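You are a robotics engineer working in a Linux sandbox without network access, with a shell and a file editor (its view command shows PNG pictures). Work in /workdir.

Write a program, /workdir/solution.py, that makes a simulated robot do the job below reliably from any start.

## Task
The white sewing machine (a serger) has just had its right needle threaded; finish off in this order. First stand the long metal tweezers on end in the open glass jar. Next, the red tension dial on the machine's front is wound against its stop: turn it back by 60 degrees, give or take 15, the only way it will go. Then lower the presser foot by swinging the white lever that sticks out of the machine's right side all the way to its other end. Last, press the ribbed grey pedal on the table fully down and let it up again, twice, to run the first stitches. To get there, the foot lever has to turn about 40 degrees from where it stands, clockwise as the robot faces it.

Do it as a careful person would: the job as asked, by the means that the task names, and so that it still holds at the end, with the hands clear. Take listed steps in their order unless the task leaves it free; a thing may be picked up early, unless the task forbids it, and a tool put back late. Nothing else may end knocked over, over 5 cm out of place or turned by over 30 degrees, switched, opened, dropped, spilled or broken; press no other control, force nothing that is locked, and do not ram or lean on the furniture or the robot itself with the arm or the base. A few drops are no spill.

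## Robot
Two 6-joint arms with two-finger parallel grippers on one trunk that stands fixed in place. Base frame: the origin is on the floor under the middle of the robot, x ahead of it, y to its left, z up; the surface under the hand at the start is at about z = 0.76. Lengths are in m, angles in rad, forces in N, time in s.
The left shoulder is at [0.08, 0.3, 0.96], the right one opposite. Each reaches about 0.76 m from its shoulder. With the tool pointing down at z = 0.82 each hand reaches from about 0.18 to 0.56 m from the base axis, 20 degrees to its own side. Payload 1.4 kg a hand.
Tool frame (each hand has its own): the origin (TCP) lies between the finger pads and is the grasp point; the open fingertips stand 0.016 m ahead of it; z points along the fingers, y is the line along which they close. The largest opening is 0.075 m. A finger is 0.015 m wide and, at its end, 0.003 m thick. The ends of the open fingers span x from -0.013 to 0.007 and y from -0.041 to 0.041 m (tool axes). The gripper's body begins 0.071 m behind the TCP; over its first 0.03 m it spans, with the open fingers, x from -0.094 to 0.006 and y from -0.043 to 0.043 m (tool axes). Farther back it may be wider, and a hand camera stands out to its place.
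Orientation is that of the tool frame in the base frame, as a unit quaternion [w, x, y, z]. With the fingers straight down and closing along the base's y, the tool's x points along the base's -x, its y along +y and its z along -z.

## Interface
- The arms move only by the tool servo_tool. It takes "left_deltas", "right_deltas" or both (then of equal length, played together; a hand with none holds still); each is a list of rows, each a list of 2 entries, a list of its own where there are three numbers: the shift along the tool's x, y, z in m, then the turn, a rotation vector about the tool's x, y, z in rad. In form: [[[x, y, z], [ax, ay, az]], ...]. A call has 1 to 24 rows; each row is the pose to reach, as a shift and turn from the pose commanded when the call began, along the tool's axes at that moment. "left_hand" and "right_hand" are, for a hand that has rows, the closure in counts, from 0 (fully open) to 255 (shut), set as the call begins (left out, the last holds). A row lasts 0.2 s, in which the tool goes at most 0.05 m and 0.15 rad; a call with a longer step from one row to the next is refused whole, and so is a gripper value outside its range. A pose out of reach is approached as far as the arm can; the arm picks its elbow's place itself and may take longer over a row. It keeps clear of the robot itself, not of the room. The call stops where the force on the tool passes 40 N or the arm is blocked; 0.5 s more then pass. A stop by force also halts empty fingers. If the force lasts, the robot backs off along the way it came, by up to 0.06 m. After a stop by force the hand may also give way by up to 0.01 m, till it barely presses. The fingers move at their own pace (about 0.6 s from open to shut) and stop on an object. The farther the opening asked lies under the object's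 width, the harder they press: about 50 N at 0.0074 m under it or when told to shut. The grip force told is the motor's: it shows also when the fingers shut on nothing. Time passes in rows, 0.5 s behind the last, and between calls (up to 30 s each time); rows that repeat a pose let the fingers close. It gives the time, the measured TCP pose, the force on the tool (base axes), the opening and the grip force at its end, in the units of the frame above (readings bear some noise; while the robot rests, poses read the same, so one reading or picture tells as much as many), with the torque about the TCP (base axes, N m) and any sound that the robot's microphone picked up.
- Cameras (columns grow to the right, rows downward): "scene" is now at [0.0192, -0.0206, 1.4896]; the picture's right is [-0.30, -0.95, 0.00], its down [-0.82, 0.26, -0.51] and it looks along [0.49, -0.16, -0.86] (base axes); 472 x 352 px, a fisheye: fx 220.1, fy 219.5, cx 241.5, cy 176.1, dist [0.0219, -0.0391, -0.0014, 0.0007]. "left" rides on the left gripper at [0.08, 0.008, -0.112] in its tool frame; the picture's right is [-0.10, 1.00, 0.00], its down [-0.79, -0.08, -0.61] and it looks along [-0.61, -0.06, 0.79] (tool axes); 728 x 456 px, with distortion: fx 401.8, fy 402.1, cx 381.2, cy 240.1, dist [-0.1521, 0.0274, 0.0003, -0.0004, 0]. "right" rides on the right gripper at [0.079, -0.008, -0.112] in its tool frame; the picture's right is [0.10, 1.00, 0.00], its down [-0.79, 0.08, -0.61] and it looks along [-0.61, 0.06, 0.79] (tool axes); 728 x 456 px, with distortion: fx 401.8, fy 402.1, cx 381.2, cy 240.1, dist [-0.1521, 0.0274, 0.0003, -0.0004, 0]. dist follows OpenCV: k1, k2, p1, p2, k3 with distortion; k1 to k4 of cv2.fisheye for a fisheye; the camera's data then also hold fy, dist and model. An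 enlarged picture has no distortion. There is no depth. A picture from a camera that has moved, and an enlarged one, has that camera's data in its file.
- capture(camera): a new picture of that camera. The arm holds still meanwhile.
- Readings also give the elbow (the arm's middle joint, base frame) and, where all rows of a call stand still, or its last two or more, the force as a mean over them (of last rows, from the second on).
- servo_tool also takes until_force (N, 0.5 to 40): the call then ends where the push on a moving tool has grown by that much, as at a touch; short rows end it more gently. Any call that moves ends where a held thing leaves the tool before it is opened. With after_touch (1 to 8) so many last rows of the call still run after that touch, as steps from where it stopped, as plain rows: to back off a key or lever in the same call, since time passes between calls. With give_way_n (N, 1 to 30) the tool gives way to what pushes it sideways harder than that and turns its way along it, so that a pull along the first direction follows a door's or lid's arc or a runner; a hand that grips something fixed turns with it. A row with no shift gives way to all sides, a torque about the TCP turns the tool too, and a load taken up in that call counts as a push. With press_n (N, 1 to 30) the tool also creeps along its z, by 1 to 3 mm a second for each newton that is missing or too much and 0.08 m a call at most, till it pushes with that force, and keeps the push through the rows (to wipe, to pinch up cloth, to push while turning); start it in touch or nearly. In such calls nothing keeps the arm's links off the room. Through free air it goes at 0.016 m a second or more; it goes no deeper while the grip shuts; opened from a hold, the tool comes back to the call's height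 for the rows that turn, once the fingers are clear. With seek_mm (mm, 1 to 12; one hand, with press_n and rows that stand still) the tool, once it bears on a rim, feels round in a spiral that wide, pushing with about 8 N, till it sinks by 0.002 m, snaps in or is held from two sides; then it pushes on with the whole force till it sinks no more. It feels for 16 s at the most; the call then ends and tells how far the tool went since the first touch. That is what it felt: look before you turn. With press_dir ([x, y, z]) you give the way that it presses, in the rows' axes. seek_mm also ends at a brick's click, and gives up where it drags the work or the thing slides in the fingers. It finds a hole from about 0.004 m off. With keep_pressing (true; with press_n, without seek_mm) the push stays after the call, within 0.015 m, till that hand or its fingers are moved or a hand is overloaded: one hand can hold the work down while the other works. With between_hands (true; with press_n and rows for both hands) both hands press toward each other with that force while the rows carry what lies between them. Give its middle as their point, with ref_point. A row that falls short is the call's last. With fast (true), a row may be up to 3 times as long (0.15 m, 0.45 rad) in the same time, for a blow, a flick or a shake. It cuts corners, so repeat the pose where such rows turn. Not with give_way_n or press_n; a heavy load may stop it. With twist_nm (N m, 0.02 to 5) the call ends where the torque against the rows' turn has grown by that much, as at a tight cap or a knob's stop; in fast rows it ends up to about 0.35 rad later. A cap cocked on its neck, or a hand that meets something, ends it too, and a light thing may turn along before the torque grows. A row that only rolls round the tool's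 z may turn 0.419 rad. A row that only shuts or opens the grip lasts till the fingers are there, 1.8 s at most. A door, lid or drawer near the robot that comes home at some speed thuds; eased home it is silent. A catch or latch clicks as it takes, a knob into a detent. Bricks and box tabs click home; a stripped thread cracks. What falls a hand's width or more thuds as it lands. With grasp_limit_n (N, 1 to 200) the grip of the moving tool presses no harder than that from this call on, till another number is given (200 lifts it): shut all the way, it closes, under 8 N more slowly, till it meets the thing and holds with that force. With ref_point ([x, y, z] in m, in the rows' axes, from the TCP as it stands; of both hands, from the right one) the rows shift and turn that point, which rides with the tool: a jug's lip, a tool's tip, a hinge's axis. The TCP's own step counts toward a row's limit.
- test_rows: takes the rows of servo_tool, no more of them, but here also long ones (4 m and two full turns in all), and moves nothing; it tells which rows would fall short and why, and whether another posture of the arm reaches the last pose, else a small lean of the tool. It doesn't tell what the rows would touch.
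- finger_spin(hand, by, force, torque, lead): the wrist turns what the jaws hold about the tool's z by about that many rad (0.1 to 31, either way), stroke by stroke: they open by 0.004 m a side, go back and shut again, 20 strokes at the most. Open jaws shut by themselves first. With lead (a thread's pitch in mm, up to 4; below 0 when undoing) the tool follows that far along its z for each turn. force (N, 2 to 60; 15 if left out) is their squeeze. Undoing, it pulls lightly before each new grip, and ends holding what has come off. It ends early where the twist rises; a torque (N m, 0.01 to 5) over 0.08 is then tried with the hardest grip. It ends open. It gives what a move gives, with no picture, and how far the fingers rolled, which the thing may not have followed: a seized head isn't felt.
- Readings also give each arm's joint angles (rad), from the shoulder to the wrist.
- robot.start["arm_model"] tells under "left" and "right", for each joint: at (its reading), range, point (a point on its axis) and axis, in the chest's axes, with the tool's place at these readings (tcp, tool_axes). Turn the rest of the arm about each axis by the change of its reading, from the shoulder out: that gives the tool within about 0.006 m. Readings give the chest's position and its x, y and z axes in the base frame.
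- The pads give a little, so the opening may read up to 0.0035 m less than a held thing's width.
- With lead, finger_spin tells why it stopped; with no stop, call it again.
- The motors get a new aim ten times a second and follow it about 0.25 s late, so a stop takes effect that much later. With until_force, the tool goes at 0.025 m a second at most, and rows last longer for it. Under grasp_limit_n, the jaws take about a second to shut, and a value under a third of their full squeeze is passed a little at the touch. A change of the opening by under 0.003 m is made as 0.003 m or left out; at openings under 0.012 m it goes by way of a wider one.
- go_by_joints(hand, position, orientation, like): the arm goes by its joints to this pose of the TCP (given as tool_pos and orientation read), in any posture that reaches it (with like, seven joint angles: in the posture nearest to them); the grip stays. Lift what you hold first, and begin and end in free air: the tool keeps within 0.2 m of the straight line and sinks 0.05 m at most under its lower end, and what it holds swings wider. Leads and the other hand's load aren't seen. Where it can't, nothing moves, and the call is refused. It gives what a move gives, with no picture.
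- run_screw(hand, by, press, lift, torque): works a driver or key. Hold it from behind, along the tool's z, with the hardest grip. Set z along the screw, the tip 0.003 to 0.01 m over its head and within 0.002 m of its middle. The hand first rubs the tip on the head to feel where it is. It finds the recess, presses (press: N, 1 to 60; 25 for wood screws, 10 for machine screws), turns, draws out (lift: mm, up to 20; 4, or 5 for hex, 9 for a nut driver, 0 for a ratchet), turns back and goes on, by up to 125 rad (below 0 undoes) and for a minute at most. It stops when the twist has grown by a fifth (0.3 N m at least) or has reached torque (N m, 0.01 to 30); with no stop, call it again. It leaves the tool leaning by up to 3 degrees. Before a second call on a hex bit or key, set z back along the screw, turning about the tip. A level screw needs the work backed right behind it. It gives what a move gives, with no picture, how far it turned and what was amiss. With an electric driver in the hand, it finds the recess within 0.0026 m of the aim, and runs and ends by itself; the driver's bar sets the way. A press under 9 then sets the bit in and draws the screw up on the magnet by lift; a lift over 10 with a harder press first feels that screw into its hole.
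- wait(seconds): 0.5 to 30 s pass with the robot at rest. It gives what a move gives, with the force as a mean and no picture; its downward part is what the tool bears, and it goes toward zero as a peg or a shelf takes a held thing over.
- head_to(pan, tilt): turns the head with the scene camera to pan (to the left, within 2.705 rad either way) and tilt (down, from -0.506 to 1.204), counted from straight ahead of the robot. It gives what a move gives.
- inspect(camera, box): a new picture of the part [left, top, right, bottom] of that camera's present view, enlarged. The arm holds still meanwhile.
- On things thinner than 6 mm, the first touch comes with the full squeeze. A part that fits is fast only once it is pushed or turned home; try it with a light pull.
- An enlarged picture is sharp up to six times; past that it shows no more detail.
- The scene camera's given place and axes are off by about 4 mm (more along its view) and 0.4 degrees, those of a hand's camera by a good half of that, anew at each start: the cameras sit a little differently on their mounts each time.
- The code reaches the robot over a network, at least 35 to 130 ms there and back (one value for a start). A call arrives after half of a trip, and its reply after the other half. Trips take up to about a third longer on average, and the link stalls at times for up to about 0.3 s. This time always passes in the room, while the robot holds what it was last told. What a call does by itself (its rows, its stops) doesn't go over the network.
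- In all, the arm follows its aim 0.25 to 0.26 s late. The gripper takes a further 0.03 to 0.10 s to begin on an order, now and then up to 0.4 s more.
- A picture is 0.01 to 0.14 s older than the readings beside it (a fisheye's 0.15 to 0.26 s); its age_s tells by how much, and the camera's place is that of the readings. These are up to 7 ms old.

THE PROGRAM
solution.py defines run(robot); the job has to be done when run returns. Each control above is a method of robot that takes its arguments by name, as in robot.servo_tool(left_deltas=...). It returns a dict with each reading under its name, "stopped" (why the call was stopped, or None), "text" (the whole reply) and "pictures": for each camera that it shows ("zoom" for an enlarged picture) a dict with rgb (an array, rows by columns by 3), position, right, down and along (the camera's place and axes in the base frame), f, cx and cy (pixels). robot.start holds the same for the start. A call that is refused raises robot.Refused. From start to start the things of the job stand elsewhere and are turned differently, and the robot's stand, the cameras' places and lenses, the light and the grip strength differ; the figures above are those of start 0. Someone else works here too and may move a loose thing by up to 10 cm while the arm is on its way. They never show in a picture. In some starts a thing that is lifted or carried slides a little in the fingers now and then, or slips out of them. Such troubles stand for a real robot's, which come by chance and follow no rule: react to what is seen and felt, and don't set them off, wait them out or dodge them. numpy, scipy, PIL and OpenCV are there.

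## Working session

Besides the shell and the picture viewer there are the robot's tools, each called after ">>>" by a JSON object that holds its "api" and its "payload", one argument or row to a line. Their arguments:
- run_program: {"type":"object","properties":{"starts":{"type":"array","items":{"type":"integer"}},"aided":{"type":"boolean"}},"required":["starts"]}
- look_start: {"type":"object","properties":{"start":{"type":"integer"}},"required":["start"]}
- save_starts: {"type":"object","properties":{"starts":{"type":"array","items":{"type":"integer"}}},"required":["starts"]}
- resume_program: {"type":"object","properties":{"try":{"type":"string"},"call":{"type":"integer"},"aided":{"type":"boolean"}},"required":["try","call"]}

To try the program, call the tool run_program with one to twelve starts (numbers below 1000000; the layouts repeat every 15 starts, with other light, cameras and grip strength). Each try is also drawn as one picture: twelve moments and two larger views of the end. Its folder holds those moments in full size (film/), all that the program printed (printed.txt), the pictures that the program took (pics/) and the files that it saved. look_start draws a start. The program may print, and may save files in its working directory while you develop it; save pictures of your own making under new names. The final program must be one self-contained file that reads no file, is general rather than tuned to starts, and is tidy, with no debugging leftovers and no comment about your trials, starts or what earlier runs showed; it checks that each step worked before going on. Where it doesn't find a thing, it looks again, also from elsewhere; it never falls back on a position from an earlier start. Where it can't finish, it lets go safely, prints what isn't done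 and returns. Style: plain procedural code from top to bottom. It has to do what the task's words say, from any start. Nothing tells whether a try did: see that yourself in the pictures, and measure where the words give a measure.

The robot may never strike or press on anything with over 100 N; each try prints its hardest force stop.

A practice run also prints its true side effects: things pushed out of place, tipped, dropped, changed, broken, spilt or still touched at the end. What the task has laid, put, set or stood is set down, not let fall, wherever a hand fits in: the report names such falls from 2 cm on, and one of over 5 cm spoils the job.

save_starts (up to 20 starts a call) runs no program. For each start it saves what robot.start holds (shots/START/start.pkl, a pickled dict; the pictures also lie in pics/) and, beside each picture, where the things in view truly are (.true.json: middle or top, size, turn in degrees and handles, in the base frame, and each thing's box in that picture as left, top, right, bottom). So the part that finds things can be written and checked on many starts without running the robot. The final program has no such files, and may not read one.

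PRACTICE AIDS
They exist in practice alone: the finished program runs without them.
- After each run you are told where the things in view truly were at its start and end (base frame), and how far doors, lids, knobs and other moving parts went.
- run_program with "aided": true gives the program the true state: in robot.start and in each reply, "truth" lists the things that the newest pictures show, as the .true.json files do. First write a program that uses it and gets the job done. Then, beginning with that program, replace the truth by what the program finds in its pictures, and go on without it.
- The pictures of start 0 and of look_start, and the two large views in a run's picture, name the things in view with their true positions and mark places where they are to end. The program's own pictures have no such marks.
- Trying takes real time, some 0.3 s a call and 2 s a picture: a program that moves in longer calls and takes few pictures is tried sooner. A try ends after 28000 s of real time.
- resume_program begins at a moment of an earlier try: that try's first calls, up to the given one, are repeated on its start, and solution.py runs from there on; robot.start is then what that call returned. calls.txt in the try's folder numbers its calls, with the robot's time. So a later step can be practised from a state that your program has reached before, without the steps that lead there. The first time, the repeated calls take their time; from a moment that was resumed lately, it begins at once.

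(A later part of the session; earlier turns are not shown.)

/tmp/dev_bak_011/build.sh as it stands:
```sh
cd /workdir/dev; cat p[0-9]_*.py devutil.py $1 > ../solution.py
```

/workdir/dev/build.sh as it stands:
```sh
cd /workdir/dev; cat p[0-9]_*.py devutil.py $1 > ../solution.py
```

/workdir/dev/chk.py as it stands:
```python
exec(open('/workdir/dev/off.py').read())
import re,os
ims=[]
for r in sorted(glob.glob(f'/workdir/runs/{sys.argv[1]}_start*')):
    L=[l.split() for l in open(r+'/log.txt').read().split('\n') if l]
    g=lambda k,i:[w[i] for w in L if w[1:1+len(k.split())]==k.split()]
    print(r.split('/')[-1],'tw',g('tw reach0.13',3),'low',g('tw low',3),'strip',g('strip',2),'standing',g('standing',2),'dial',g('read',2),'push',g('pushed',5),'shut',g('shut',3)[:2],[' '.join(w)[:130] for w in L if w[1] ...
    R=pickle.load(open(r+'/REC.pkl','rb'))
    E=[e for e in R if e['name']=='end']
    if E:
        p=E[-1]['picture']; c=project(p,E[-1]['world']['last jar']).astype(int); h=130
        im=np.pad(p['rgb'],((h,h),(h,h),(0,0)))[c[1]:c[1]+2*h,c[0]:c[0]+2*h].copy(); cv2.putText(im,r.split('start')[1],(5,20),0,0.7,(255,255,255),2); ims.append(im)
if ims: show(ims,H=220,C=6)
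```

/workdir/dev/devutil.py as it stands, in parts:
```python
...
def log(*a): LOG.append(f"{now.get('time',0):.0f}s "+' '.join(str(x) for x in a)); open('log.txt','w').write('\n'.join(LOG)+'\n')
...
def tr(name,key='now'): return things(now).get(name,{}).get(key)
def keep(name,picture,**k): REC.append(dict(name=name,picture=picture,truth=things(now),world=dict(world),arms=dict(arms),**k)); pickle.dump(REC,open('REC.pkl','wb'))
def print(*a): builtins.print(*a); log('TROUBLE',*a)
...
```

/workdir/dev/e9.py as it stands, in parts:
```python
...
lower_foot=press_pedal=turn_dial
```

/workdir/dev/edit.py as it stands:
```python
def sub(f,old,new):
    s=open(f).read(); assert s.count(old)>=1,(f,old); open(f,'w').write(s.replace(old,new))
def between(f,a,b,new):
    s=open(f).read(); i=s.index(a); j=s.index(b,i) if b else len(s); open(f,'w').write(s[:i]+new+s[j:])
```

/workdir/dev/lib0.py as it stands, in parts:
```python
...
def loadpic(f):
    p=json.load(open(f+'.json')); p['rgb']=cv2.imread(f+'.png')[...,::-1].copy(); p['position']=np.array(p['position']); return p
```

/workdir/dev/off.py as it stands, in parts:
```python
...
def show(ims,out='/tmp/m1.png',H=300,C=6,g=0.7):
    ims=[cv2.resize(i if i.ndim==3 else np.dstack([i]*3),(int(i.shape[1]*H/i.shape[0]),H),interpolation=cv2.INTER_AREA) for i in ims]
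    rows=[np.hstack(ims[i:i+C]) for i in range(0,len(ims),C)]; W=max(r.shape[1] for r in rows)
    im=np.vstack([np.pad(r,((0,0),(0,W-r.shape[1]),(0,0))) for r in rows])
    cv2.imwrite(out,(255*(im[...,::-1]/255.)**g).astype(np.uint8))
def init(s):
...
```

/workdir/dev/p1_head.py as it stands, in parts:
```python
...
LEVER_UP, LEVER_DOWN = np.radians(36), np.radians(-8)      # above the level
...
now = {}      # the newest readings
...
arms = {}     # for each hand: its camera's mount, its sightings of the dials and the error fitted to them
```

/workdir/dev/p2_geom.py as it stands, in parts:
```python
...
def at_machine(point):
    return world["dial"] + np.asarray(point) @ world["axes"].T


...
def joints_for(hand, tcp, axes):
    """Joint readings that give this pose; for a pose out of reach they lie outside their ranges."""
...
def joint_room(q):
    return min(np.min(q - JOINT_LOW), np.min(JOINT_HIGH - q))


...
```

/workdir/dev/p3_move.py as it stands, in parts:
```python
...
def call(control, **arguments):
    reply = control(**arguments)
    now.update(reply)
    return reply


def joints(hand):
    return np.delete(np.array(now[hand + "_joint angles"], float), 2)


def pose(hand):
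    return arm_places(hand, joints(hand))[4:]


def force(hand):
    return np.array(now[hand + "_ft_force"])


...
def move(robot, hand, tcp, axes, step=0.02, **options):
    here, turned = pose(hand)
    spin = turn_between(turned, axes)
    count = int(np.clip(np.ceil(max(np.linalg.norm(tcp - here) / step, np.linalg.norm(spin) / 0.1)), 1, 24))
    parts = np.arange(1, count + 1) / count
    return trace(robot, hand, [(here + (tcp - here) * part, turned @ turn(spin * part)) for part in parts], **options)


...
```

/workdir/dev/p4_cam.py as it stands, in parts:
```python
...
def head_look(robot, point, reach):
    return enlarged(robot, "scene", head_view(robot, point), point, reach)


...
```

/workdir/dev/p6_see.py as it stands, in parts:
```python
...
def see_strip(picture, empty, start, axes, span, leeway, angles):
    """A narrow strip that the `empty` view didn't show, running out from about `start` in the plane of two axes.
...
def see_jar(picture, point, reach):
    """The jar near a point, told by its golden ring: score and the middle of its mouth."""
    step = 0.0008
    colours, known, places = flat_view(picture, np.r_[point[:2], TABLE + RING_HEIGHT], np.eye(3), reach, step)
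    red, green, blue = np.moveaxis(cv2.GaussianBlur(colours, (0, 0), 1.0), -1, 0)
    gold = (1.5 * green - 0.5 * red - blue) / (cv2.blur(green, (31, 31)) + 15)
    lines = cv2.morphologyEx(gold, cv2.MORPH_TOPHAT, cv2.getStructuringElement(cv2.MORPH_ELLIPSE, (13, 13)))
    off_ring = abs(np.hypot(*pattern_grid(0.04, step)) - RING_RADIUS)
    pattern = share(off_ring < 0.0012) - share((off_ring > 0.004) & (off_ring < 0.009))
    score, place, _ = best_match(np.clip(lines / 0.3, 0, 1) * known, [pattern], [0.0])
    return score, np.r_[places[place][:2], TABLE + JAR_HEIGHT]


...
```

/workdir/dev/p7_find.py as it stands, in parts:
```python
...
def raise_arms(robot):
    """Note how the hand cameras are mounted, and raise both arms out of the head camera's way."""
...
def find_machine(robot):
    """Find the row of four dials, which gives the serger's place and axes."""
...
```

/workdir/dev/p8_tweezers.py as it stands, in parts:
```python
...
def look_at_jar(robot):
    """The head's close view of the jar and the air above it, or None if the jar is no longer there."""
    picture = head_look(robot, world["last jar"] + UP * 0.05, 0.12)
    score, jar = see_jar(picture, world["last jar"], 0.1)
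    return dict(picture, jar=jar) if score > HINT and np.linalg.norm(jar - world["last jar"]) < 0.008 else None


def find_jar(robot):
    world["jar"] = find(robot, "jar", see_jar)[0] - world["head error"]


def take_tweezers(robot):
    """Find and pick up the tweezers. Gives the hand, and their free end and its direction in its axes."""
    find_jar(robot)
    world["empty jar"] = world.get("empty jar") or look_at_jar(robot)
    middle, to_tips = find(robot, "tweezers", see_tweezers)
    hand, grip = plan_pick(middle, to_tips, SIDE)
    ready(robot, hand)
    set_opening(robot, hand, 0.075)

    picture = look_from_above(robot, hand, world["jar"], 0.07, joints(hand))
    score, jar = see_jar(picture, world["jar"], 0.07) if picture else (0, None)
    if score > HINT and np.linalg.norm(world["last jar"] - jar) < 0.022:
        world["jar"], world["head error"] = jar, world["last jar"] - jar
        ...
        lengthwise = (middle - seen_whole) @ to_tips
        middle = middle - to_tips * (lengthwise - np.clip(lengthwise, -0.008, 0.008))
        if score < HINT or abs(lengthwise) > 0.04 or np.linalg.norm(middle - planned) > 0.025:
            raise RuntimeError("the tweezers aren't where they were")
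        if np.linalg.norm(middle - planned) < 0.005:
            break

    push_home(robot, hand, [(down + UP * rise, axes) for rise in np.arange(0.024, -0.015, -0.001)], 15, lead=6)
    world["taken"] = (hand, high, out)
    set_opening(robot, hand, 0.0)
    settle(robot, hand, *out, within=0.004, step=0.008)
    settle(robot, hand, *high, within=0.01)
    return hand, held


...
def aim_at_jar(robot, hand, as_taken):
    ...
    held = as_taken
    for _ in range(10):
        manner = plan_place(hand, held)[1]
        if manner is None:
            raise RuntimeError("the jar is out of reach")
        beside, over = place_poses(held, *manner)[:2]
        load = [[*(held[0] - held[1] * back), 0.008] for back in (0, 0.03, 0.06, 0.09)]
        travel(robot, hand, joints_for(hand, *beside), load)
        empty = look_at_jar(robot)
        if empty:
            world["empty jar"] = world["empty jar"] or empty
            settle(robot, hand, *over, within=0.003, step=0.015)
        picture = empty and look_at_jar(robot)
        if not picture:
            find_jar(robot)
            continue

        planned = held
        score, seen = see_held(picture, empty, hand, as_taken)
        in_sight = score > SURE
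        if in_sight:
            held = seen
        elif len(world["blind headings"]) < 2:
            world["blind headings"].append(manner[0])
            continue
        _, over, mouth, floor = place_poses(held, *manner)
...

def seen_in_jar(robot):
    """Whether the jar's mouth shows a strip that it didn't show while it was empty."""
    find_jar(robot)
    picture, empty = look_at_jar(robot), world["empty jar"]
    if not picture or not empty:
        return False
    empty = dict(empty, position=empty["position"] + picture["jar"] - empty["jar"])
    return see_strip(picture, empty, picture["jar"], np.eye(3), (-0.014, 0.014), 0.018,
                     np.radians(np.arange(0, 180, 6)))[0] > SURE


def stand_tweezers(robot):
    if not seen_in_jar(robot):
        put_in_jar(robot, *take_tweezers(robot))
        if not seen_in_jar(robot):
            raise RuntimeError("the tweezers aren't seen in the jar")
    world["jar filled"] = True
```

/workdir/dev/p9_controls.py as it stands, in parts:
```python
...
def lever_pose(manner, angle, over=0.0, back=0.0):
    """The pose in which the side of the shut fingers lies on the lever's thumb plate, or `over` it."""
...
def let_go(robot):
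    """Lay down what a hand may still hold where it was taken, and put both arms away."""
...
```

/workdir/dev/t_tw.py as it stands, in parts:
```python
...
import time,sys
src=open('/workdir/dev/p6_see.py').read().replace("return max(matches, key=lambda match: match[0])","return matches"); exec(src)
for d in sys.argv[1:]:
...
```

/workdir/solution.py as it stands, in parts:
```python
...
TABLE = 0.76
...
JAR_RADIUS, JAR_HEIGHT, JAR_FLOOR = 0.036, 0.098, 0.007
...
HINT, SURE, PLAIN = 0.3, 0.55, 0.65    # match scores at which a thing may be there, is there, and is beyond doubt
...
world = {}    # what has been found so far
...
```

```bash
cd /workdir/dev && python3 - <<'EOF'
from edit import *
sub('p6_see.py','    return score, np.r_[places[place][:2], TABLE + JAR_HEIGHT]','    return 1.3 * score, np.r_[places[place][:2], TABLE + JAR_HEIGHT]')
sub('p8_tweezers.py','    world["empty jar"] = world.get("empty jar") or look_at_jar(robot)\n','    empty = look_at_jar(robot)\n')
sub('p8_tweezers.py','    world["taken"] = (hand, high, out)\n','    world["taken"], world["empty jar"] = (hand, high, out), empty\n')
sub('p8_tweezers.py','''        if not picture:
            find_jar(robot)
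            continue
''','''        if not picture:
            world["empty jar"] = None
            find_jar(robot)
            continue
''')
between('p8_tweezers.py','def seen_in_jar','def stand_tweezers','''def seen_in_jar(robot):
    """Whether the jar's mouth shows a strip that it didn't show while it was empty."""
    empty = world.get("empty jar")
    if not empty:
        return False
    find_jar(robot)
    picture = look_at_jar(robot)
    if not picture:
        return False
    empty = dict(empty, position=empty["position"] + picture["jar"] - empty["jar"])
    return see_strip(picture, empty, picture["jar"], np.eye(3), (-0.014, 0.014), 0.018,
                     np.radians(np.arange(0, 180, 6)))[0] > SURE


''')
EOF
cd .. && sh dev/build.sh e0.py && python3 -m py_compile solution.py && echo ok
```

```text
ok
```

>>> {"api": "run_program", "payload": {
  "starts": [45,46,47,48,49,50]
}}

```text
start 45: the program ran to its end; ended at 325 s after 280 calls; force stops 0; side effects: none; picture: runs/020_start45/film.png
truly, at the start (base frame, m): tweezers middle [0.293, -0.105, 0.764], turned 79.0 degrees; button jar middle [0.255, 0.153, 0.809], turned -68.0 degrees; foot lever middle [0.662, -0.158, 0.951], turned to 36.0 degrees (shut -8.0, open 36.0); pedal middle [0.442, -0.25, 0.797], turned to -0.0 degrees (shut 0.0, open 12.0); foot control middle [0.442, -0.25, 0.769], turned -90.0 degrees; woven swatch middle [0.44, 0.369, 0.761], its own corners [[0.374, 0.409, 0.761], [0.38, 0.324, 0.761], [0.505, 0.33, 0.761], [0.499, 0.414, 0.761]], 100% lying open; serger plug middle [0.435, -0.435, 0.801], turned -90.0 degrees; woven swatch middle [0.445, 0.484, 0.761], its own corners [[0.386, 0.533, 0.761], [0.379, 0.449, 0.761], [0.503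, 0.435, 0.761], [0.51, 0.519, 0.761]], 100% lying open; pin dish middle [0.595, 0.322, 0.771], turned -90.0 degrees; tweezer leg middle [0.297, -0.114, 0.764], turned to -0.0 degrees (shut 0.0, open 5.0); serger cord middle [0.644, -0.31, 0.792]; front cover middle [0.517, -0.08, 0.786], turned to 90.0 degrees (shut 0.0, open 90.0); lint brush middle [0.571, 0.469, 0.765], turned -85.0 degrees; needle pack middle [0.635, 0.4, 0.763], turned -96.0 degrees; foot control cord middle [0.667, -0.238, 0.788]; thread cone middle [0.662, -0.429, 0.84], turned -20.0 degrees
truly, at the end (base frame, m): button jar middle [0.255, 0.153, 0.809], turned -68.0 degrees; foot lever middle [0.662, -0.171, 0.928], turned to -8.0 degrees (shut -8.0, open 36.0); pedal middle [0.442, -0.25, 0.797], turned to -0.0 degrees (shut 0.0, open 12.0)
truly, parts that move: foot lever turns from -8 (shut) to 36 (open) degrees: 36 at the start, -8 to 36 on the way, -8 at the end; pedal turns from 0 (shut) to 12 (open) degrees: -0 at the start, -0 to 12 on the way, -0 at the end; tweezer leg turns from 0 (shut) to 5 (open) degrees: -0 at the start, -0 to 4.6 on the way, -0 at the end; front cover turns from 0 (shut) to 90 (open) degrees: 90 at the start, 90 to 90 on the way, 90 at the end; looper air button slides from 0 (shut) to 2 (open) mm: -0 at the start, -0 to -0 on the way, -0 at the end; stitch length dial turns from -60 (shut) to 60 (open) degrees: 0 at the start, 0 to 0 on the way, 0 at the end; threading lever turns from 0 (shut) to 80 (open) degrees: -0 at the start, -0 to -0 on the way, -0 at the end; looper fine-tuning knob turns from -90 (shut) to 50 (open) degrees: -0 at the start, -0 to -0 on the way, 0 at the end

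start 46: the program ran to its end; ended at 323 s after 265 calls; force stops 0; side effects: none; picture: runs/020_start46/film.png
truly, at the start (base frame, m): button jar middle [0.263, -0.118, 0.809], turned 39.0 degrees; pedal middle [0.442, -0.35, 0.797], turned to -0.0 degrees (shut 0.0, open 12.0); foot control middle [0.442, -0.35, 0.769], turned -90.0 degrees; woven swatch middle [0.44, 0.269, 0.761], its own corners [[0.374, 0.309, 0.761], [0.38, 0.224, 0.761], [0.505, 0.23, 0.761], [0.499, 0.314, 0.761]], 100% lying open; woven swatch middle [0.445, 0.384, 0.761], its own corners [[0.386, 0.433, 0.761], [0.379, 0.349, 0.761], [0.503, 0.335, 0.761], [0.51, 0.419, 0.761]], 100% lying open; front cover middle [0.517, -0.18, 0.786], turned to 90.0 degrees (shut 0.0, open 90.0); lint brush middle [0.571, 0.369, 0.765], turned -85.0 degrees; jersey swatch middle [0.44, 0.494, 0.76], its own corners [[0.375, 0.535, 0.76], [0.379, 0.45, 0.76], [0.504, 0.454, 0.76], [0.5, 0.538, 0.76]], 100% lying open; pin dish middle [0.595, 0.222, 0.771], turned -90.0 degrees; serger plug middle [0.435, -0.535, 0.801], turned -90.0 degrees; needle pack middle [0.635, 0.3, 0.763], turned -96.0 degrees; tailors chalk middle [0.553, 0.485, 0.763], turned -90.0 degrees; needle pack middle [0.639, 0.355, 0.763], turned -89.0 degrees; differential feed dial middle [0.666, -0.239, 0.815], turned to 0.0 degrees (shut -60.0, open 60.0); serger cord middle [0.644, -0.41, 0.792]; foot control cord middle [0.667, -0.338, 0.788]
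truly, at the end (base frame, m): button jar middle [0.263, -0.118, 0.809], turned 39.0 degrees; foot lever middle [0.662, -0.271, 0.928], turned to -8.0 degrees (shut -8.0, open 36.0); pedal middle [0.442, -0.35, 0.797], turned to -0.0 degrees (shut 0.0, open 12.0)
truly, parts that move: pedal turns from 0 (shut) to 12 (open) degrees: -0 at the start, -0 to 12 on the way, -0 at the end; front cover turns from 0 (shut) to 90 (open) degrees: 90 at the start, 90 to 90 on the way, 90 at the end; differential feed dial turns from -60 (shut) to 60 (open) degrees: 0 at the start, 0 to 0 on the way, 0 at the end; looper fine-tuning knob turns from -90 (shut) to 50 (open) degrees: -0 at the start, -0 to -0 on the way, 0 at the end; feed dog slides from -3 (shut) to 3 (open) mm: 0 at the start, 0 to 0 on the way, 0 at the end; needle bar slides from 0 (shut) to 25 (open) mm: 0 at the start, 0 to 0 on the way, 0 at the end; power switch turns from -13 (shut) to 13 (open) degrees: 13 at the start, 13 to 13 on the way, 13 at the end; presser foot slides from -1 (shut) to 5 (open) mm: 5 at the start, -1.1 to 5 on the way, -1.1 at the end

start 47: the program ran to its end; ended at 329 s after 283 calls; force stops 0; side effects: none; picture: runs/020_start47/film.png
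truly, at the start (base frame, m): button jar middle [0.256, -0.054, 0.809], turned -169.0 degrees; foot lever middle [0.762, -0.258, 0.951], turned to 36.0 degrees (shut -8.0, open 36.0); pedal middle [0.542, -0.35, 0.797], turned to -0.0 degrees (shut 0.0, open 12.0); woven swatch middle [0.54, 0.269, 0.761], its own corners [[0.474, 0.309, 0.761], [0.48, 0.224, 0.761], [0.605, 0.23, 0.761], [0.599, 0.314, 0.761]], 100% lying open; foot control middle [0.542, -0.35, 0.769], turned -90.0 degrees; woven swatch middle [0.545, 0.384, 0.761], its own corners [[0.486, 0.433, 0.761], [0.479, 0.349, 0.761], [0.603, 0.335, 0.761], [0.61, 0.419, 0.761]], 100% lying open; front cover middle [0.617, -0.18, 0.786], turned to 90.0 degrees (shut 0.0, open 90.0); jersey swatch middle [0.54, 0.494, 0.76], its own corners [[0.475, 0.535, 0.76], [0.479, 0.45, 0.76], [0.604, 0.454, 0.76], [0.6, 0.538, 0.76]], 100% lying open; serger plug middle [0.535, -0.535, 0.801], turned -90.0 degrees; lint brush middle [0.671, 0.369, 0.765], turned -85.0 degrees; pin dish middle [0.695, 0.222, 0.771], turned -90.0 degrees; fabric offcut middle [0.545, 0.572, 0.761], its own corners [[0.497, 0.582, 0.761], [0.501, 0.558, 0.761], [0.593, 0.563, 0.761], [0.588, 0.588, 0.761]], 100% lying open; looper air button middle [0.714, -0.185, 0.86], slid to -0.0 (shut 0.0, open 0.002); threading lever middle [0.696, -0.15, 0.823], turned to -0.0 degrees (shut 0.0, open 80.0); needle pack middle [0.735, 0.3, 0.763], turned -96.0 degrees; needle pack middle [0.739, 0.355, 0.763], turned -89.0 degrees
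truly, at the end (base frame, m): button jar middle [0.256, -0.054, 0.809], turned -169.0 degrees; foot lever middle [0.762, -0.271, 0.928], turned to -8.0 degrees (shut -8.0, open 36.0); pedal middle [0.542, -0.35, 0.797], turned to -0.0 degrees (shut 0.0, open 12.0)
truly, parts that move: foot lever turns from -8 (shut) to 36 (open) degrees: 36 at the start, -8 to 36 on the way, -8 at the end; pedal turns from 0 (shut) to 12 (open) degrees: -0 at the start, -0 to 12 on the way, -0 at the end; front cover turns from 0 (shut) to 90 (open) degrees: 90 at the start, 90 to 90 on the way, 90 at the end; looper air button slides from 0 (shut) to 2 (open) mm: -0 at the start, -0 to -0 on the way, -0 at the end; threading lever turns from 0 (shut) to 80 (open) degrees: -0 at the start, -0 to -0 on the way, -0 at the end; feed dog slides from -3 (shut) to 3 (open) mm: 0 at the start, 0 to 0 on the way, 0 at the end; presser foot slides from -1 (shut) to 5 (open) mm: 5 at the start, 4.9 to 5 on the way, 4.9 at the end; red tension dial turns from -60 (shut) to 60 (open) degrees: -60 at the start, -60 to -0.9 on the way, -0.9 at the end

start 48: the program ran to its end; ended at 331 s after 279 calls; force stops 0; side effects: none; picture: runs/020_start48/film.png
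truly, at the start (base frame, m): tweezers middle [0.22, -0.293, 0.764], turned -153.0 degrees; button jar middle [0.283, 0.026, 0.809], turned 112.0 degrees; foot lever middle [0.712, -0.158, 0.951], turned to 36.0 degrees (shut -8.0, open 36.0); pedal middle [0.492, -0.25, 0.797], turned to -0.0 degrees (shut 0.0, open 12.0); foot control middle [0.492, -0.25, 0.769], turned -90.0 degrees; woven swatch middle [0.49, 0.369, 0.761], its own corners [[0.424, 0.409, 0.761], [0.43, 0.324, 0.761], [0.555, 0.33, 0.761], [0.549, 0.414, 0.761]], 100% lying open; serger plug middle [0.485, -0.435, 0.801], turned -90.0 degrees; tweezer leg middle [0.224, -0.284, 0.764], turned to -0.0 degrees (shut 0.0, open 5.0); woven swatch middle [0.495, 0.484, 0.761], its own corners [[0.436, 0.533, 0.761], [0.429, 0.449, 0.761], [0.553, 0.435, 0.761], [0.56, 0.519, 0.761]], 100% lying open; pin dish middle [0.645, 0.322, 0.771], turned -90.0 degrees; front cover middle [0.567, -0.08, 0.786], turned to 90.0 degrees (shut 0.0, open 90.0); serger cord middle [0.694, -0.31, 0.792]; jersey swatch middle [0.49, 0.594, 0.76], its own corners [[0.425, 0.635, 0.76], [0.429, 0.55, 0.76], [0.554, 0.554, 0.76], [0.55, 0.638, 0.76]], 100% lying open; foot control cord middle [0.717, -0.238, 0.788]; thread cone middle [0.712, -0.429, 0.84], turned -20.0 degrees; looper air button middle [0.664, -0.085, 0.86], slid to -0.0 (shut 0.0, open 0.002)
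truly, at the end (base frame, m): button jar middle [0.283, 0.026, 0.809], turned 112.0 degrees; foot lever middle [0.712, -0.171, 0.928], turned to -8.0 degrees (shut -8.0, open 36.0); pedal middle [0.492, -0.25, 0.797], turned to -0.0 degrees (shut 0.0, open 12.0)
truly, parts that move: foot lever turns from -8 (shut) to 36 (open) degrees: 36 at the start, -8 to 36 on the way, -8 at the end; pedal turns from 0 (shut) to 12 (open) degrees: -0 at the start, -0 to 12 on the way, -0 at the end; tweezer leg turns from 0 (shut) to 5 (open) degrees: -0 at the start, -0 to 4.3 on the way, -0 at the end; front cover turns from 0 (shut) to 90 (open) degrees: 90 at the start, 90 to 90 on the way, 90 at the end; looper air button slides from 0 (shut) to 2 (open) mm: -0 at the start, -0 to -0 on the way, -0 at the end; threading lever turns from 0 (shut) to 80 (open) degrees: -0 at the start, -0 to -0 on the way, -0 at the end; looper fine-tuning knob turns from -90 (shut) to 50 (open) degrees: -0 at the start, -0 to -0 on the way, 0 at the end; red tension dial turns from -60 (shut) to 60 (open) degrees: -60 at the start, -60 to -0.6 on the way, -0.6 at the end

start 49: the program ran to its end; ended at 420 s after 314 calls; force stops 0; side effects: none; picture: runs/020_start49/film.png
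truly, at the start (base frame, m): button jar middle [0.267, -0.251, 0.809], turned -171.0 degrees; foot lever middle [0.357, -0.651, 0.951], turned to 36.0 degrees (shut -8.0, open 36.0); pedal middle [0.136, -0.56, 0.797], turned to -0.0 degrees (shut 0.0, open 12.0); feed dog middle [0.484, -0.463, 0.869], slid to 0.0 (shut -0.003, open 0.003); needle bar middle [0.483, -0.466, 0.927], slid to 0.0 (shut 0.0, open 0.025); presser foot middle [0.497, -0.477, 0.892], slid to 0.005 (shut -0.001, open 0.005); front cover middle [0.309, -0.493, 0.786], turned to 90.0 degrees (shut 0.0, open 90.0); white thread tail middle [0.543, -0.486, 0.872]; serger middle [0.455, -0.599, 1.005], turned -135.0 degrees; woven swatch middle [0.572, -0.121, 0.761], its own corners [[0.554, -0.046, 0.761], [0.498, -0.11, 0.761], [0.59, -0.194, 0.761], [0.645, -0.13, 0.761]], 100% lying open; pin dish middle [0.648, -0.264, 0.771], turned -135.0 degrees; pin cushion middle [0.658, -0.423, 0.783], turned -135.0 degrees; needle pack middle [0.732, -0.237, 0.763], turned -141.0 degrees; woven swatch middle [0.656, -0.043, 0.761], its own corners [[0.65, 0.034, 0.761], [0.585, -0.021, 0.761], [0.663, -0.119, 0.761], [0.728, -0.064, 0.761]], 100% lying open; laminated threading chart middle [0.726, -0.502, 0.896], turned -135.0 degrees; foot control middle [0.136, -0.56, 0.769], turned -135.0 degrees
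truly, at the end (base frame, m): button jar middle [0.267, -0.251, 0.809], turned -171.0 degrees; foot lever middle [0.348, -0.66, 0.928], turned to -8.0 degrees (shut -8.0, open 36.0); pedal middle [0.136, -0.56, 0.797], turned to -0.0 degrees (shut 0.0, open 12.0)
truly, parts that move: foot lever turns from -8 (shut) to 36 (open) degrees: 36 at the start, -8 to 36 on the way, -8 at the end; pedal turns from 0 (shut) to 12 (open) degrees: -0 at the start, -0 to 12 on the way, -0 at the end; feed dog slides from -3 (shut) to 3 (open) mm: 0 at the start, 0 to 0 on the way, 0 at the end; needle bar slides from 0 (shut) to 25 (open) mm: 0 at the start, 0 to 0 on the way, 0 at the end; presser foot slides from -1 (shut) to 5 (open) mm: 5 at the start, 4.9 to 5 on the way, 4.9 at the end; front cover turns from 0 (shut) to 90 (open) degrees: 90 at the start, 90 to 90 on the way, 90 at the end; red tension dial turns from -60 (shut) to 60 (open) degrees: -60 at the start, -60 to -0.8 on the way, -0.8 at the end; blue tension dial turns from -60 (shut) to 60 (open) degrees: -0 at the start, -0 to -0 on the way, -0 at the end

start 50: the program ran to its end; ended at 369 s after 310 calls; force stops 0; side effects: none; picture: runs/020_start50/film.png
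truly, at the start (base frame, m): tweezers middle [0.224, -0.035, 0.764], turned 115.0 degrees; button jar middle [0.315, 0.172, 0.809], turned -115.0 degrees; foot lever middle [0.58, 0.357, 0.951], turned to 36.0 degrees (shut -8.0, open 36.0); pedal middle [0.489, 0.136, 0.797], turned to -0.0 degrees (shut 0.0, open 12.0); front cover middle [0.422, 0.309, 0.786], turned to 90.0 degrees (shut 0.0, open 90.0); feed dog middle [0.392, 0.484, 0.869], slid to 0.0 (shut -0.003, open 0.003); needle bar middle [0.395, 0.483, 0.927], slid to 0.0 (shut 0.0, open 0.025); presser foot middle [0.406, 0.497, 0.892], slid to 0.005 (shut -0.001, open 0.005); tweezer leg middle [0.233, -0.039, 0.764], turned to -0.0 degrees (shut 0.0, open 5.0); serger middle [0.529, 0.455, 1.005], turned -45.0 degrees; white thread tail middle [0.415, 0.543, 0.872]; foot control middle [0.49, 0.136, 0.769], turned -45.0 degrees; foot control cord middle [0.64, 0.304, 0.788]; serger cord middle [0.675, 0.236, 0.792]; woven swatch middle [0.05, 0.572, 0.761], its own corners [[-0.025, 0.554, 0.761], [0.039, 0.498, 0.761], [0.124, 0.59, 0.761], [0.06, 0.645, 0.761]], 100% lying open; serger plug middle [0.615, 0.0, 0.801], turned -45.0 degrees
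truly, at the end (base frame, m): button jar middle [0.315, 0.172, 0.809], turned -115.0 degrees; foot lever middle [0.589, 0.348, 0.928], turned to -8.0 degrees (shut -8.0, open 36.0); pedal middle [0.489, 0.136, 0.797], turned to -0.0 degrees (shut 0.0, open 12.0)
truly, parts that move: foot lever turns from -8 (shut) to 36 (open) degrees: 36 at the start, -8 to 36 on the way, -8 at the end; pedal turns from 0 (shut) to 12 (open) degrees: -0 at the start, -0 to 12 on the way, -0 at the end; front cover turns from 0 (shut) to 90 (open) degrees: 90 at the start, 90 to 90 on the way, 90 at the end; feed dog slides from -3 (shut) to 3 (open) mm: 0 at the start, 0 to 0 on the way, 0 at the end; needle bar slides from 0 (shut) to 25 (open) mm: 0 at the start, 0 to 0 on the way, 0 at the end; presser foot slides from -1 (shut) to 5 (open) mm: 5 at the start, 4.9 to 5 on the way, 4.9 at the end; tweezer leg turns from 0 (shut) to 5 (open) degrees: -0 at the start, -0 to 4.1 on the way, -0 at the end; red tension dial turns from -60 (shut) to 60 (open) degrees: -60 at the start, -60 to -0.1 on the way, -0.1 at the end
```

```bash
cd /workdir && python3 dev/chk.py 020 && grep -h -E "reply|pushed|DONE" runs/020_start46/log.txt | cut -c1-150 | tail -22; echo; grep -h -E "reply|pushed|DONE" runs/020_start47/log.txt | cut -c1-150 | tail -22; python3 - <<'EOF'
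import pickle,glob,json
for r in sorted(glob.glob('/workdir/runs/01[56]_start*')):
    R=pickle.load(open(r+'/REC.pkl','rb'))
    print(r[-11:],[(e['name'],e['truth']['presser foot']['now']) for e in R if 'presser foot' in e.get('truth',{})])
print([t for t in json.load(open('/workdir/shots/4/pics/000_scene.true.json'))['things'] if t['name'] in('presser foot','foot lever')])
EOF
```

```text
020_start45 tw ['0.84', '0.92'] low ['0.93'] strip ['0.98', '0.97'] standing ['0.93'] dial ['-59.5', '-29.5', '0.0'] push ['21', '17', '44', '45', '45'] shut ['0.0018', '0.0161'] []
020_start46 tw ['0.82', '0.88'] low ['0.88'] strip ['0.98', '0.96'] standing ['0.97'] dial ['-58.5', '-29.5', '0.0'] push ['20', '26', '42', '40', '40'] shut ['0.0005', '0.0159'] []
020_start47 tw ['0.93', '0.88'] low ['0.7'] strip ['0.99', '0.96'] standing ['1.0'] dial ['-60.5', '-29.5', '0.0'] push ['21', '26', '41', '40', '40'] shut ['0.002', '0.0159'] []
020_start48 tw ['0.68', '0.84'] low ['0.78'] strip ['1.0', '0.94'] standing ['0.9'] dial ['-59.5', '-29.5', '0.0'] push ['21', '22', '41', '49', '41'] shut ['0.0022', '0.016'] ['301s reply stopped in row 3 (right hand): the arm was blocked (hand on something outside); the commanded pose is now the measured ']
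020_start49 tw ['0.48', '0.33', '0.49', '0.34', '0.77'] low ['0.95'] strip ['0.98', '0.98'] standing ['0.99'] dial ['-60.5', '-29.5', '0.0'] push ['19', '29', '40', '44', '44'] shut ['0.0019', '0.0159'] []
020_start50 tw ['0.82', '0.72'] low ['0.69'] strip ['0.88', '0.98'] standing ['0.89'] dial ['-59.5', '-30.0', '0.0'] push ['25', '25', '43', '40', '41'] shut ['0.0021', '0.016'] []
21s DONE get_bearings
123s pushed 39 15 to 20 [0.  0.  1.6]
128s DONE take_tweezers
149s DONE aim_at_jar
162s pushed 45 8 to 26 [1.1 0.  0.8]
178s DONE stand_tweezers
215s reply None ['heard: click']
222s DONE turn_dial
247s pushed 60 32 to 42 [-2.6  1.3  2.4]
250s DONE lower_foot
285s reply None ['heard: click']
293s pushed 67 32 to 40 [0.6 1.5 4.4]
307s reply None ['heard: click']
314s pushed 67 32 to 40 [0.5 0.1 8.2]
317s DONE press_pedal

32s DONE get_bearings
137s pushed 39 15 to 21 [4.5 2.4 0.6]
142s DONE take_tweezers
159s DONE aim_at_jar
172s pushed 45 8 to 26 [ 0.6  0.5 -0.2]
186s DONE stand_tweezers
220s reply None ['heard: click']
227s DONE turn_dial
255s pushed 60 32 to 41 [-8.7  1.7  1.4]
259s DONE lower_foot
291s reply None ['heard: click']
298s pushed 67 32 to 40 [0.  0.5 7.7]
314s reply None ['heard: click']
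321s pushed 67 32 to 40 [ 6.  -1.3  7.9]
324s DONE press_pedal
015_start30 [('above', 0.005)]
015_start31 [('pedal', -0.0011)]
015_start32 []
015_start33 []
015_start36 []
015_start38 []
015_start40 []
015_start44 [('above', 0.005)]
016_start22 []
016_start25 []
016_start26 [('above', 0.005)]
016_start27 []
016_start29 [('above', 0.005)]
016_start34 []
016_start35 []
016_start39 []
[{'name': 'foot lever', 'centre': [0.357, -0.651, 0.951], 'handles': [[0.353, -0.655, 0.964]], 'moves': 'turns', 'axis': [-0.71, 0.71, 0.0], 'pivot': [0.373, -0.635, 0.924], 'now': 36.0, 'shut_open': [-8.0, 36.0], 'box': [270, 74, 280, 84]}, {'name': 'presser foot', 'centre': [0.497, -0.477, 0.892], 'moves': 'slides', 'axis': [0.0, 0.0, 1.0], 'now': 0.005, 'shut_open': [-0.001, 0.005]}]
```

View /tmp/m1.png

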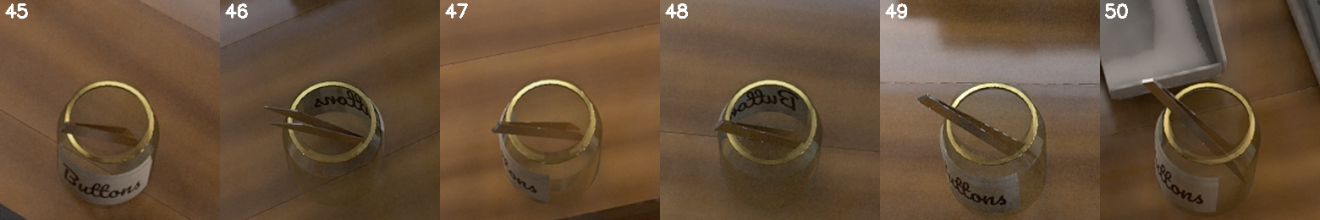

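```bash
cd /workdir && cat > dev/e11.py <<'EOF'
# foot against lever
def status(robot,tag,pic=False):
    p=head_look(robot,at_machine([0.05,0.03,-0.13]),0.2); a=(tr('foot lever'),tr('presser foot'))
    if pic:
        p=head_look(robot,at_machine([0.04,0.086,-0.14]),0.05); keep(tag,p); a+=(tr('presser foot'),)
    log('STATUS',tag,a,force(HAND[0]) if HAND else '')
HAND=[]
_play=play; ON=[]
def play(robot,hand,way,**o):
    r=_play(robot,hand,way,**o)
    if ON: HAND[:]=[hand]; status(robot,'step')
    return r
_ph=push_home
def push_home(robot,hand,course,least,lead=9):
    ON.append(1); r=_ph(robot,hand,course,least+18,lead=lead); ON.clear(); return r
def run(robot):
    raise_arms(robot); find_machine(robot); status(robot,'before',True)
    try: lower_foot(robot)
    except RuntimeError as e: log('err',e)
    let_go(robot); status(robot,'after',True); call(robot.wait,seconds=30); status(robot,'later',True)
EOF
sh dev/build.sh e11.py
```

```text
(no output)
```

>>> {"api": "run_program", "payload": {
  "starts": [46,47],
  "aided": true
}}

```text
start 46: the program ran to its end; ended at 181 s after 154 calls; force stops 0; side effects: none; picture: runs/021_start46/film.png
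truly, at the start (base frame, m): button jar middle [0.263, -0.118, 0.809], turned 39.0 degrees; pedal middle [0.442, -0.35, 0.797], turned to -0.0 degrees (shut 0.0, open 12.0); foot control middle [0.442, -0.35, 0.769], turned -90.0 degrees; woven swatch middle [0.44, 0.269, 0.761], its own corners [[0.374, 0.309, 0.761], [0.38, 0.224, 0.761], [0.505, 0.23, 0.761], [0.499, 0.314, 0.761]], 100% lying open; woven swatch middle [0.445, 0.384, 0.761], its own corners [[0.386, 0.433, 0.761], [0.379, 0.349, 0.761], [0.503, 0.335, 0.761], [0.51, 0.419, 0.761]], 100% lying open; front cover middle [0.517, -0.18, 0.786], turned to 90.0 degrees (shut 0.0, open 90.0); lint brush middle [0.571, 0.369, 0.765], turned -85.0 degrees; jersey swatch middle [0.44, 0.494, 0.76], its own corners [[0.375, 0.535, 0.76], [0.379, 0.45, 0.76], [0.504, 0.454, 0.76], [0.5, 0.538, 0.76]], 100% lying open; pin dish middle [0.595, 0.222, 0.771], turned -90.0 degrees; serger plug middle [0.435, -0.535, 0.801], turned -90.0 degrees; needle pack middle [0.635, 0.3, 0.763], turned -96.0 degrees; tailors chalk middle [0.553, 0.485, 0.763], turned -90.0 degrees; needle pack middle [0.639, 0.355, 0.763], turned -89.0 degrees; differential feed dial middle [0.666, -0.239, 0.815], turned to 0.0 degrees (shut -60.0, open 60.0); serger cord middle [0.644, -0.41, 0.792]; foot control cord middle [0.667, -0.338, 0.788]
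truly, at the end (base frame, m): button jar middle [0.263, -0.118, 0.809], turned 39.0 degrees; red tension dial middle [0.591, -0.122, 1.026], turned to -60.0 degrees (shut -60.0, open 60.0); foot lever middle [0.662, -0.271, 0.928], turned to -8.0 degrees (shut -8.0, open 36.0); pedal middle [0.442, -0.35, 0.797], turned to -0.0 degrees (shut 0.0, open 12.0)
truly, parts that move: pedal turns from 0 (shut) to 12 (open) degrees: -0 at the start, -0 to -0 on the way, -0 at the end; front cover turns from 0 (shut) to 90 (open) degrees: 90 at the start, 90 to 90 on the way, 90 at the end; differential feed dial turns from -60 (shut) to 60 (open) degrees: 0 at the start, 0 to 0 on the way, -0 at the end; looper fine-tuning knob turns from -90 (shut) to 50 (open) degrees: -0 at the start, -0 to -0 on the way, 0 at the end; feed dog slides from -3 (shut) to 3 (open) mm: 0 at the start, 0 to 0 on the way, 0 at the end; needle bar slides from 0 (shut) to 25 (open) mm: 0 at the start, 0 to 0 on the way, 0 at the end; power switch turns from -13 (shut) to 13 (open) degrees: 13 at the start, 13 to 13 on the way, 13 at the end; presser foot slides from -1 (shut) to 5 (open) mm: 5 at the start, 5 to 5 on the way, 5 at the end

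start 47: the program ran to its end; ended at 147 s after 116 calls; force stops 0; side effects: none; picture: runs/021_start47/film.png
truly, at the start (base frame, m): button jar middle [0.256, -0.054, 0.809], turned -169.0 degrees; foot lever middle [0.762, -0.258, 0.951], turned to 36.0 degrees (shut -8.0, open 36.0); pedal middle [0.542, -0.35, 0.797], turned to -0.0 degrees (shut 0.0, open 12.0); woven swatch middle [0.54, 0.269, 0.761], its own corners [[0.474, 0.309, 0.761], [0.48, 0.224, 0.761], [0.605, 0.23, 0.761], [0.599, 0.314, 0.761]], 100% lying open; foot control middle [0.542, -0.35, 0.769], turned -90.0 degrees; woven swatch middle [0.545, 0.384, 0.761], its own corners [[0.486, 0.433, 0.761], [0.479, 0.349, 0.761], [0.603, 0.335, 0.761], [0.61, 0.419, 0.761]], 100% lying open; front cover middle [0.617, -0.18, 0.786], turned to 90.0 degrees (shut 0.0, open 90.0); jersey swatch middle [0.54, 0.494, 0.76], its own corners [[0.475, 0.535, 0.76], [0.479, 0.45, 0.76], [0.604, 0.454, 0.76], [0.6, 0.538, 0.76]], 100% lying open; serger plug middle [0.535, -0.535, 0.801], turned -90.0 degrees; lint brush middle [0.671, 0.369, 0.765], turned -85.0 degrees; pin dish middle [0.695, 0.222, 0.771], turned -90.0 degrees; fabric offcut middle [0.545, 0.572, 0.761], its own corners [[0.497, 0.582, 0.761], [0.501, 0.558, 0.761], [0.593, 0.563, 0.761], [0.588, 0.588, 0.761]], 100% lying open; looper air button middle [0.714, -0.185, 0.86], slid to -0.0 (shut 0.0, open 0.002); threading lever middle [0.696, -0.15, 0.823], turned to -0.0 degrees (shut 0.0, open 80.0); needle pack middle [0.735, 0.3, 0.763], turned -96.0 degrees; needle pack middle [0.739, 0.355, 0.763], turned -89.0 degrees
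truly, at the end (base frame, m): button jar middle [0.256, -0.054, 0.809], turned -169.0 degrees; red tension dial middle [0.691, -0.122, 1.026], turned to -60.0 degrees (shut -60.0, open 60.0); foot lever middle [0.762, -0.259, 0.951], turned to 34.2 degrees (shut -8.0, open 36.0); pedal middle [0.542, -0.35, 0.797], turned to -0.0 degrees (shut 0.0, open 12.0)
truly, parts that move: foot lever turns from -8 (shut) to 36 (open) degrees: 36 at the start, 34.2 to 36 on the way, 34.2 at the end; pedal turns from 0 (shut) to 12 (open) degrees: -0 at the start, -0 to -0 on the way, -0 at the end; front cover turns from 0 (shut) to 90 (open) degrees: 90 at the start, 90 to 90 on the way, 90 at the end; looper air button slides from 0 (shut) to 2 (open) mm: -0 at the start, -0 to -0 on the way, -0 at the end; threading lever turns from 0 (shut) to 80 (open) degrees: -0 at the start, -0 to -0 on the way, -0 at the end; feed dog slides from -3 (shut) to 3 (open) mm: 0 at the start, 0 to 0 on the way, 0 at the end; presser foot slides from -1 (shut) to 5 (open) mm: 5 at the start, 5 to 5 on the way, 5 at the end; red tension dial turns from -60 (shut) to 60 (open) degrees: -60 at the start, -60 to -60 on the way, -60 at the end
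```

```bash
cd /workdir; for s in 46 47; do echo == $s; cut -c1-220 runs/021_start$s/log.txt | tail -32; done
```

```text
== 46
93s STATUS step (2.8, None) [-3.   1.2  3.4]
97s STATUS step (-5.9, None) [0.  0.7 3.9]
101s STATUS step (-8.0, None) [-0.8  0.4  5.7]
104s STATUS step (-8.0, None) [0.3 1.1 5.5]
108s STATUS step (-8.0, None) [1.7 1.3 6.7]
112s STATUS step (-8.0, None) [3.3 0.4 6.9]
116s STATUS step (-8.0, None) [0.8 1.1 7.4]
119s STATUS step (-8.0, None) [2.9 0.9 9.2]
123s STATUS step (-8.0, None) [ 1.3  0.9 10.3]
127s STATUS step (-8.0, None) [-2.7  1.1 11.6]
129s reply stopped in row 3 (right hand): the arm was blocked (hand on something outside); the commanded pose is now the measured one ['stops so far: 1', 'stopped in row 3 (right hand): the arm was blocked (hand on somet
130s reply None ['stops so far: 1']
131s reply None ['stops so far: 1']
131s STATUS step (-8.0, None) [ 0.  -0.4 -0.3]
131s pushed 60 50 to 43 [ 0.  -0.4 -0.3]
132s reply None ['stops so far: 1']
133s reply None ['stops so far: 1']
134s reply None ['stops so far: 1']
134s DONE lower_foot
136s reply None ['stops so far: 1']
140s reply None ['stops so far: 1']
141s reply None ['stops so far: 1']
142s reply None ['stops so far: 1']
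144s reply None ['stops so far: 1']
145s reply None ['stops so far: 1']
145s STATUS after (-8.0, None, None) [ 0.4 -1.9  0.9]
176s reply None ['stops so far: 1']
177s reply None ['stops so far: 1']
178s reply None ['stops so far: 1']
180s reply None ['stops so far: 1']
181s reply None ['stops so far: 1']
181s STATUS later (-8.0, None, None) [ 0.6 -0.6  0.2]
== 47
19s STATUS before (36.0, None, None) 
19s choose ('right', array([0.3491, 0.2618]))
76s shut right 0.0
89s STATUS step (34.6, None) [-3.2  1.3 -1.5]
93s STATUS step (34.3, None) [-1.6  0.3  1.9]
96s STATUS step (34.2, None) [ 3.2  0.5 -1.2]
96s err the right hand strayed from its course
100s STATUS step (34.2, None) [ 6.9  0.  -0.3]
106s STATUS step (34.2, None) [ 0.  -2.5 -1.3]
111s STATUS after (34.2, None, None) [ 0.2 -2.1 -1.2]
146s STATUS later (34.2, None, None) [ 0.1 -0.4 -0.5]
```

```bash
cd /workdir && ls runs/021_start47/film; awk '$2>70 && $2<107' runs/021_start47/calls.txt | tr '\n' ';'; ls runs/021_start47/pics | tail -40 | grep png | tr '\n' ' '; python3 - <<'EOF'
exec(open('/workdir/dev/off.py').read())
fs=sorted(glob.glob('/workdir/runs/021_start47/pics/*zoom.png'))
ims=[]
for f in fs:
    p=loadpic(f[:-4])
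    n=int(f.split('/')[-1][:3])
    if p['position'][2]>1.4 and n>50: ims.append(p['rgb']); print(n)
show(ims[:4],H=420,C=4)
EOF
```

```text
00_0s.png
01_12s.png
02_17s.png
03_31s.png
04_47s.png
05_58s.png
06_79s.png
07_89s.png
08_100s.png
09_109s.png
10_142s.png
11_147s.png
62 73.8 s servo_tool;63 74.6 s servo_tool;64 76.3 s servo_tool;65 78.3 s servo_tool;66 79.1 s servo_tool;67 80.1 s servo_tool;68 80.9 s servo_tool;69 81.7 s servo_tool;70 82.5 s servo_tool;71 83.3 s servo_tool;72 84.0 s servo_tool;73 84.8 s servo_tool;74 85.7 s servo_tool;75 86.9 s servo_tool;76 88.0 s head_to;77 89.1 s wait;78 89.2 s capture;79 89.3 s inspect;80 90.6 s servo_tool;81 91.7 s head_to;82 92.8 s wait;83 92.9 s capture;84 92.9 s inspect;85 94.1 s servo_tool;86 95.2 s head_to;87 96.3 s wait;88 96.4 s capture;89 96.5 s inspect;90 98.1 s servo_tool;91 99.2 s head_to;92 100.2 s wait;93 100.3 s capture;94 100.4 s inspect;95 104.0 s servo_tool;96 105.1 s head_to;97 106.2 s wait;98 106.3 s capture;99 106.4 s inspect;069_right.png 070_zoom.png 090_scene.png 091_zoom.png 095_scene.png 096_zoom.png 100_scene.png 101_zoom.png 105_scene.png 106_zoom.png 111_scene.png 112_zoom.png 115_scene.png 116_zoom.png 119_scene.png 120_zoom.png 125_scene.png 126_zoom.png 129_scene.png 130_zoom.png 91
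96
101
106
112
116
120
126
130
```

View /tmp/m1.png

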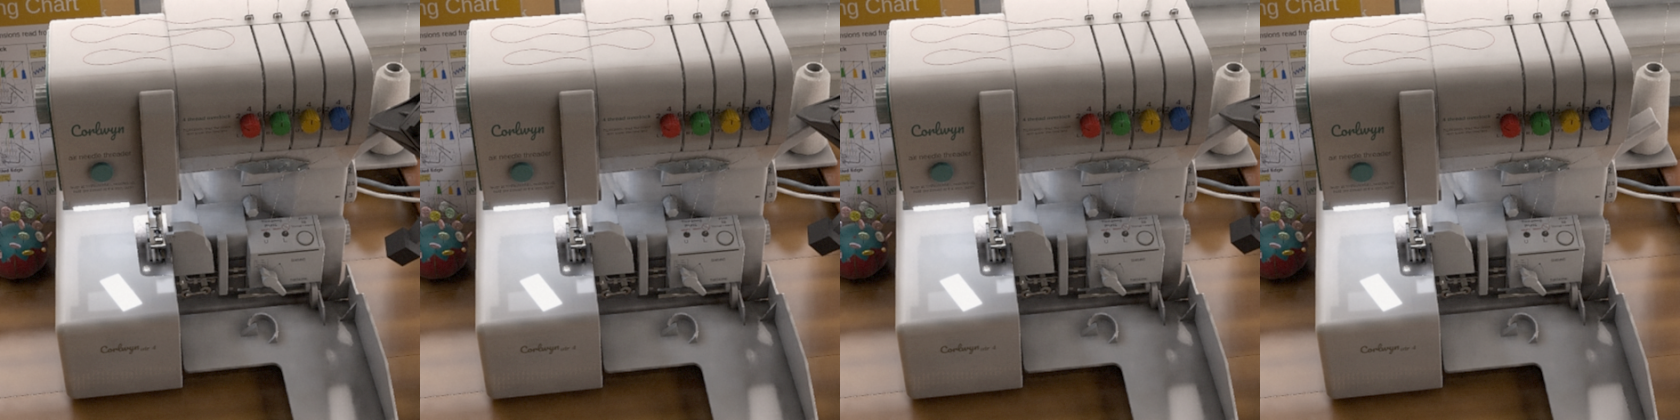

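```bash
cd /workdir && python3 - <<'EOF'
exec(open('/workdir/dev/off.py').read())
for r in ['021_start47','020_start47','015_start32','021_start46']:
    R=pickle.load(open(f'/workdir/runs/{r}/REC.pkl','rb'))
    init(int(r.split('start')[1])); true_dial=world['dial']
    world.update(R[-1]['world']); arms.update(R[-1]['arms'])
    print(r,'dial err',(world['dial']-true_dial)*1000,'err',np.degrees(arms['right']['error'][:6]),arms['right']['error'][6:9]*1000)
    for m in np.radians([[20,15]]):
        for a,o,b in((LEVER_UP,0.02,0.07),(LEVER_UP,0.02,0),(LEVER_UP,0.008,0),(0.3,0,0),(LEVER_DOWN,0,0),(LEVER_DOWN-0.26,0,0)):
            q=joints_for('right',*lever_pose(m,a,o,b)); print('  ',q,round(joint_room(q),2))
EOF
cat > dev/e12.py <<'EOF'
R=pickle.load(open('/workdir/runs/021_start47/REC.pkl','rb'))
def run(robot):
    now.update(robot.start); world.update(R[-1]['world']); arms.update(R[-1]['arms']); hand='right'; m=np.radians([20,15])
    for over,n in((0.02,4),(0.008,8)):
        goal=lever_pose(m,LEVER_UP,over)
        for _ in range(n):
            move(robot,hand,*goal,step=0.01); log((pose(hand)[0]-goal[0])*1000,joints(hand)-joints_for(hand,*goal),force(hand))
EOF
```

```text
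021_start47 dial err [-4.087  1.19   0.   ] err [ 0.985  0.173  0.552 -4.342  1.997 -2.143] [-15.143  -0.517   5.745]
   [-0.129  0.762  1.304 -0.139  1.095  0.849] 0.88
   [-0.077  1.099  0.756  0.065  1.144  0.866] 0.34
   [-0.089  1.108  0.778  0.037  1.133  0.862] 0.36
   [-0.132  1.143  0.824 -0.039  1.092  1.177] 0.4
   [-0.156  1.181  0.899 -0.149  1.069  1.609] 0.45
   [-0.157  1.203  0.951 -0.223  1.068  1.868] 0.19
020_start47 dial err [-3.614  1.065  0.   ] err [ 0.782  0.136  0.703 -4.568  1.891 -2.189] [-15.41    0.66    6.109]
   [-0.127  0.765  1.3   -0.136  1.097  0.851] 0.88
   [-0.075  1.102  0.75   0.07   1.146  0.867] 0.33
   [-0.088  1.111  0.771  0.041  1.134  0.864] 0.35
   [-0.13   1.146  0.817 -0.034  1.094  1.179] 0.4
   [-0.154  1.184  0.893 -0.144  1.071  1.611] 0.45
   [-0.155  1.206  0.945 -0.218  1.07   1.87 ] 0.19Traceback (most recent call last):
  File "<stdin>", line 5, in <module>
KeyError: 'arms'
```

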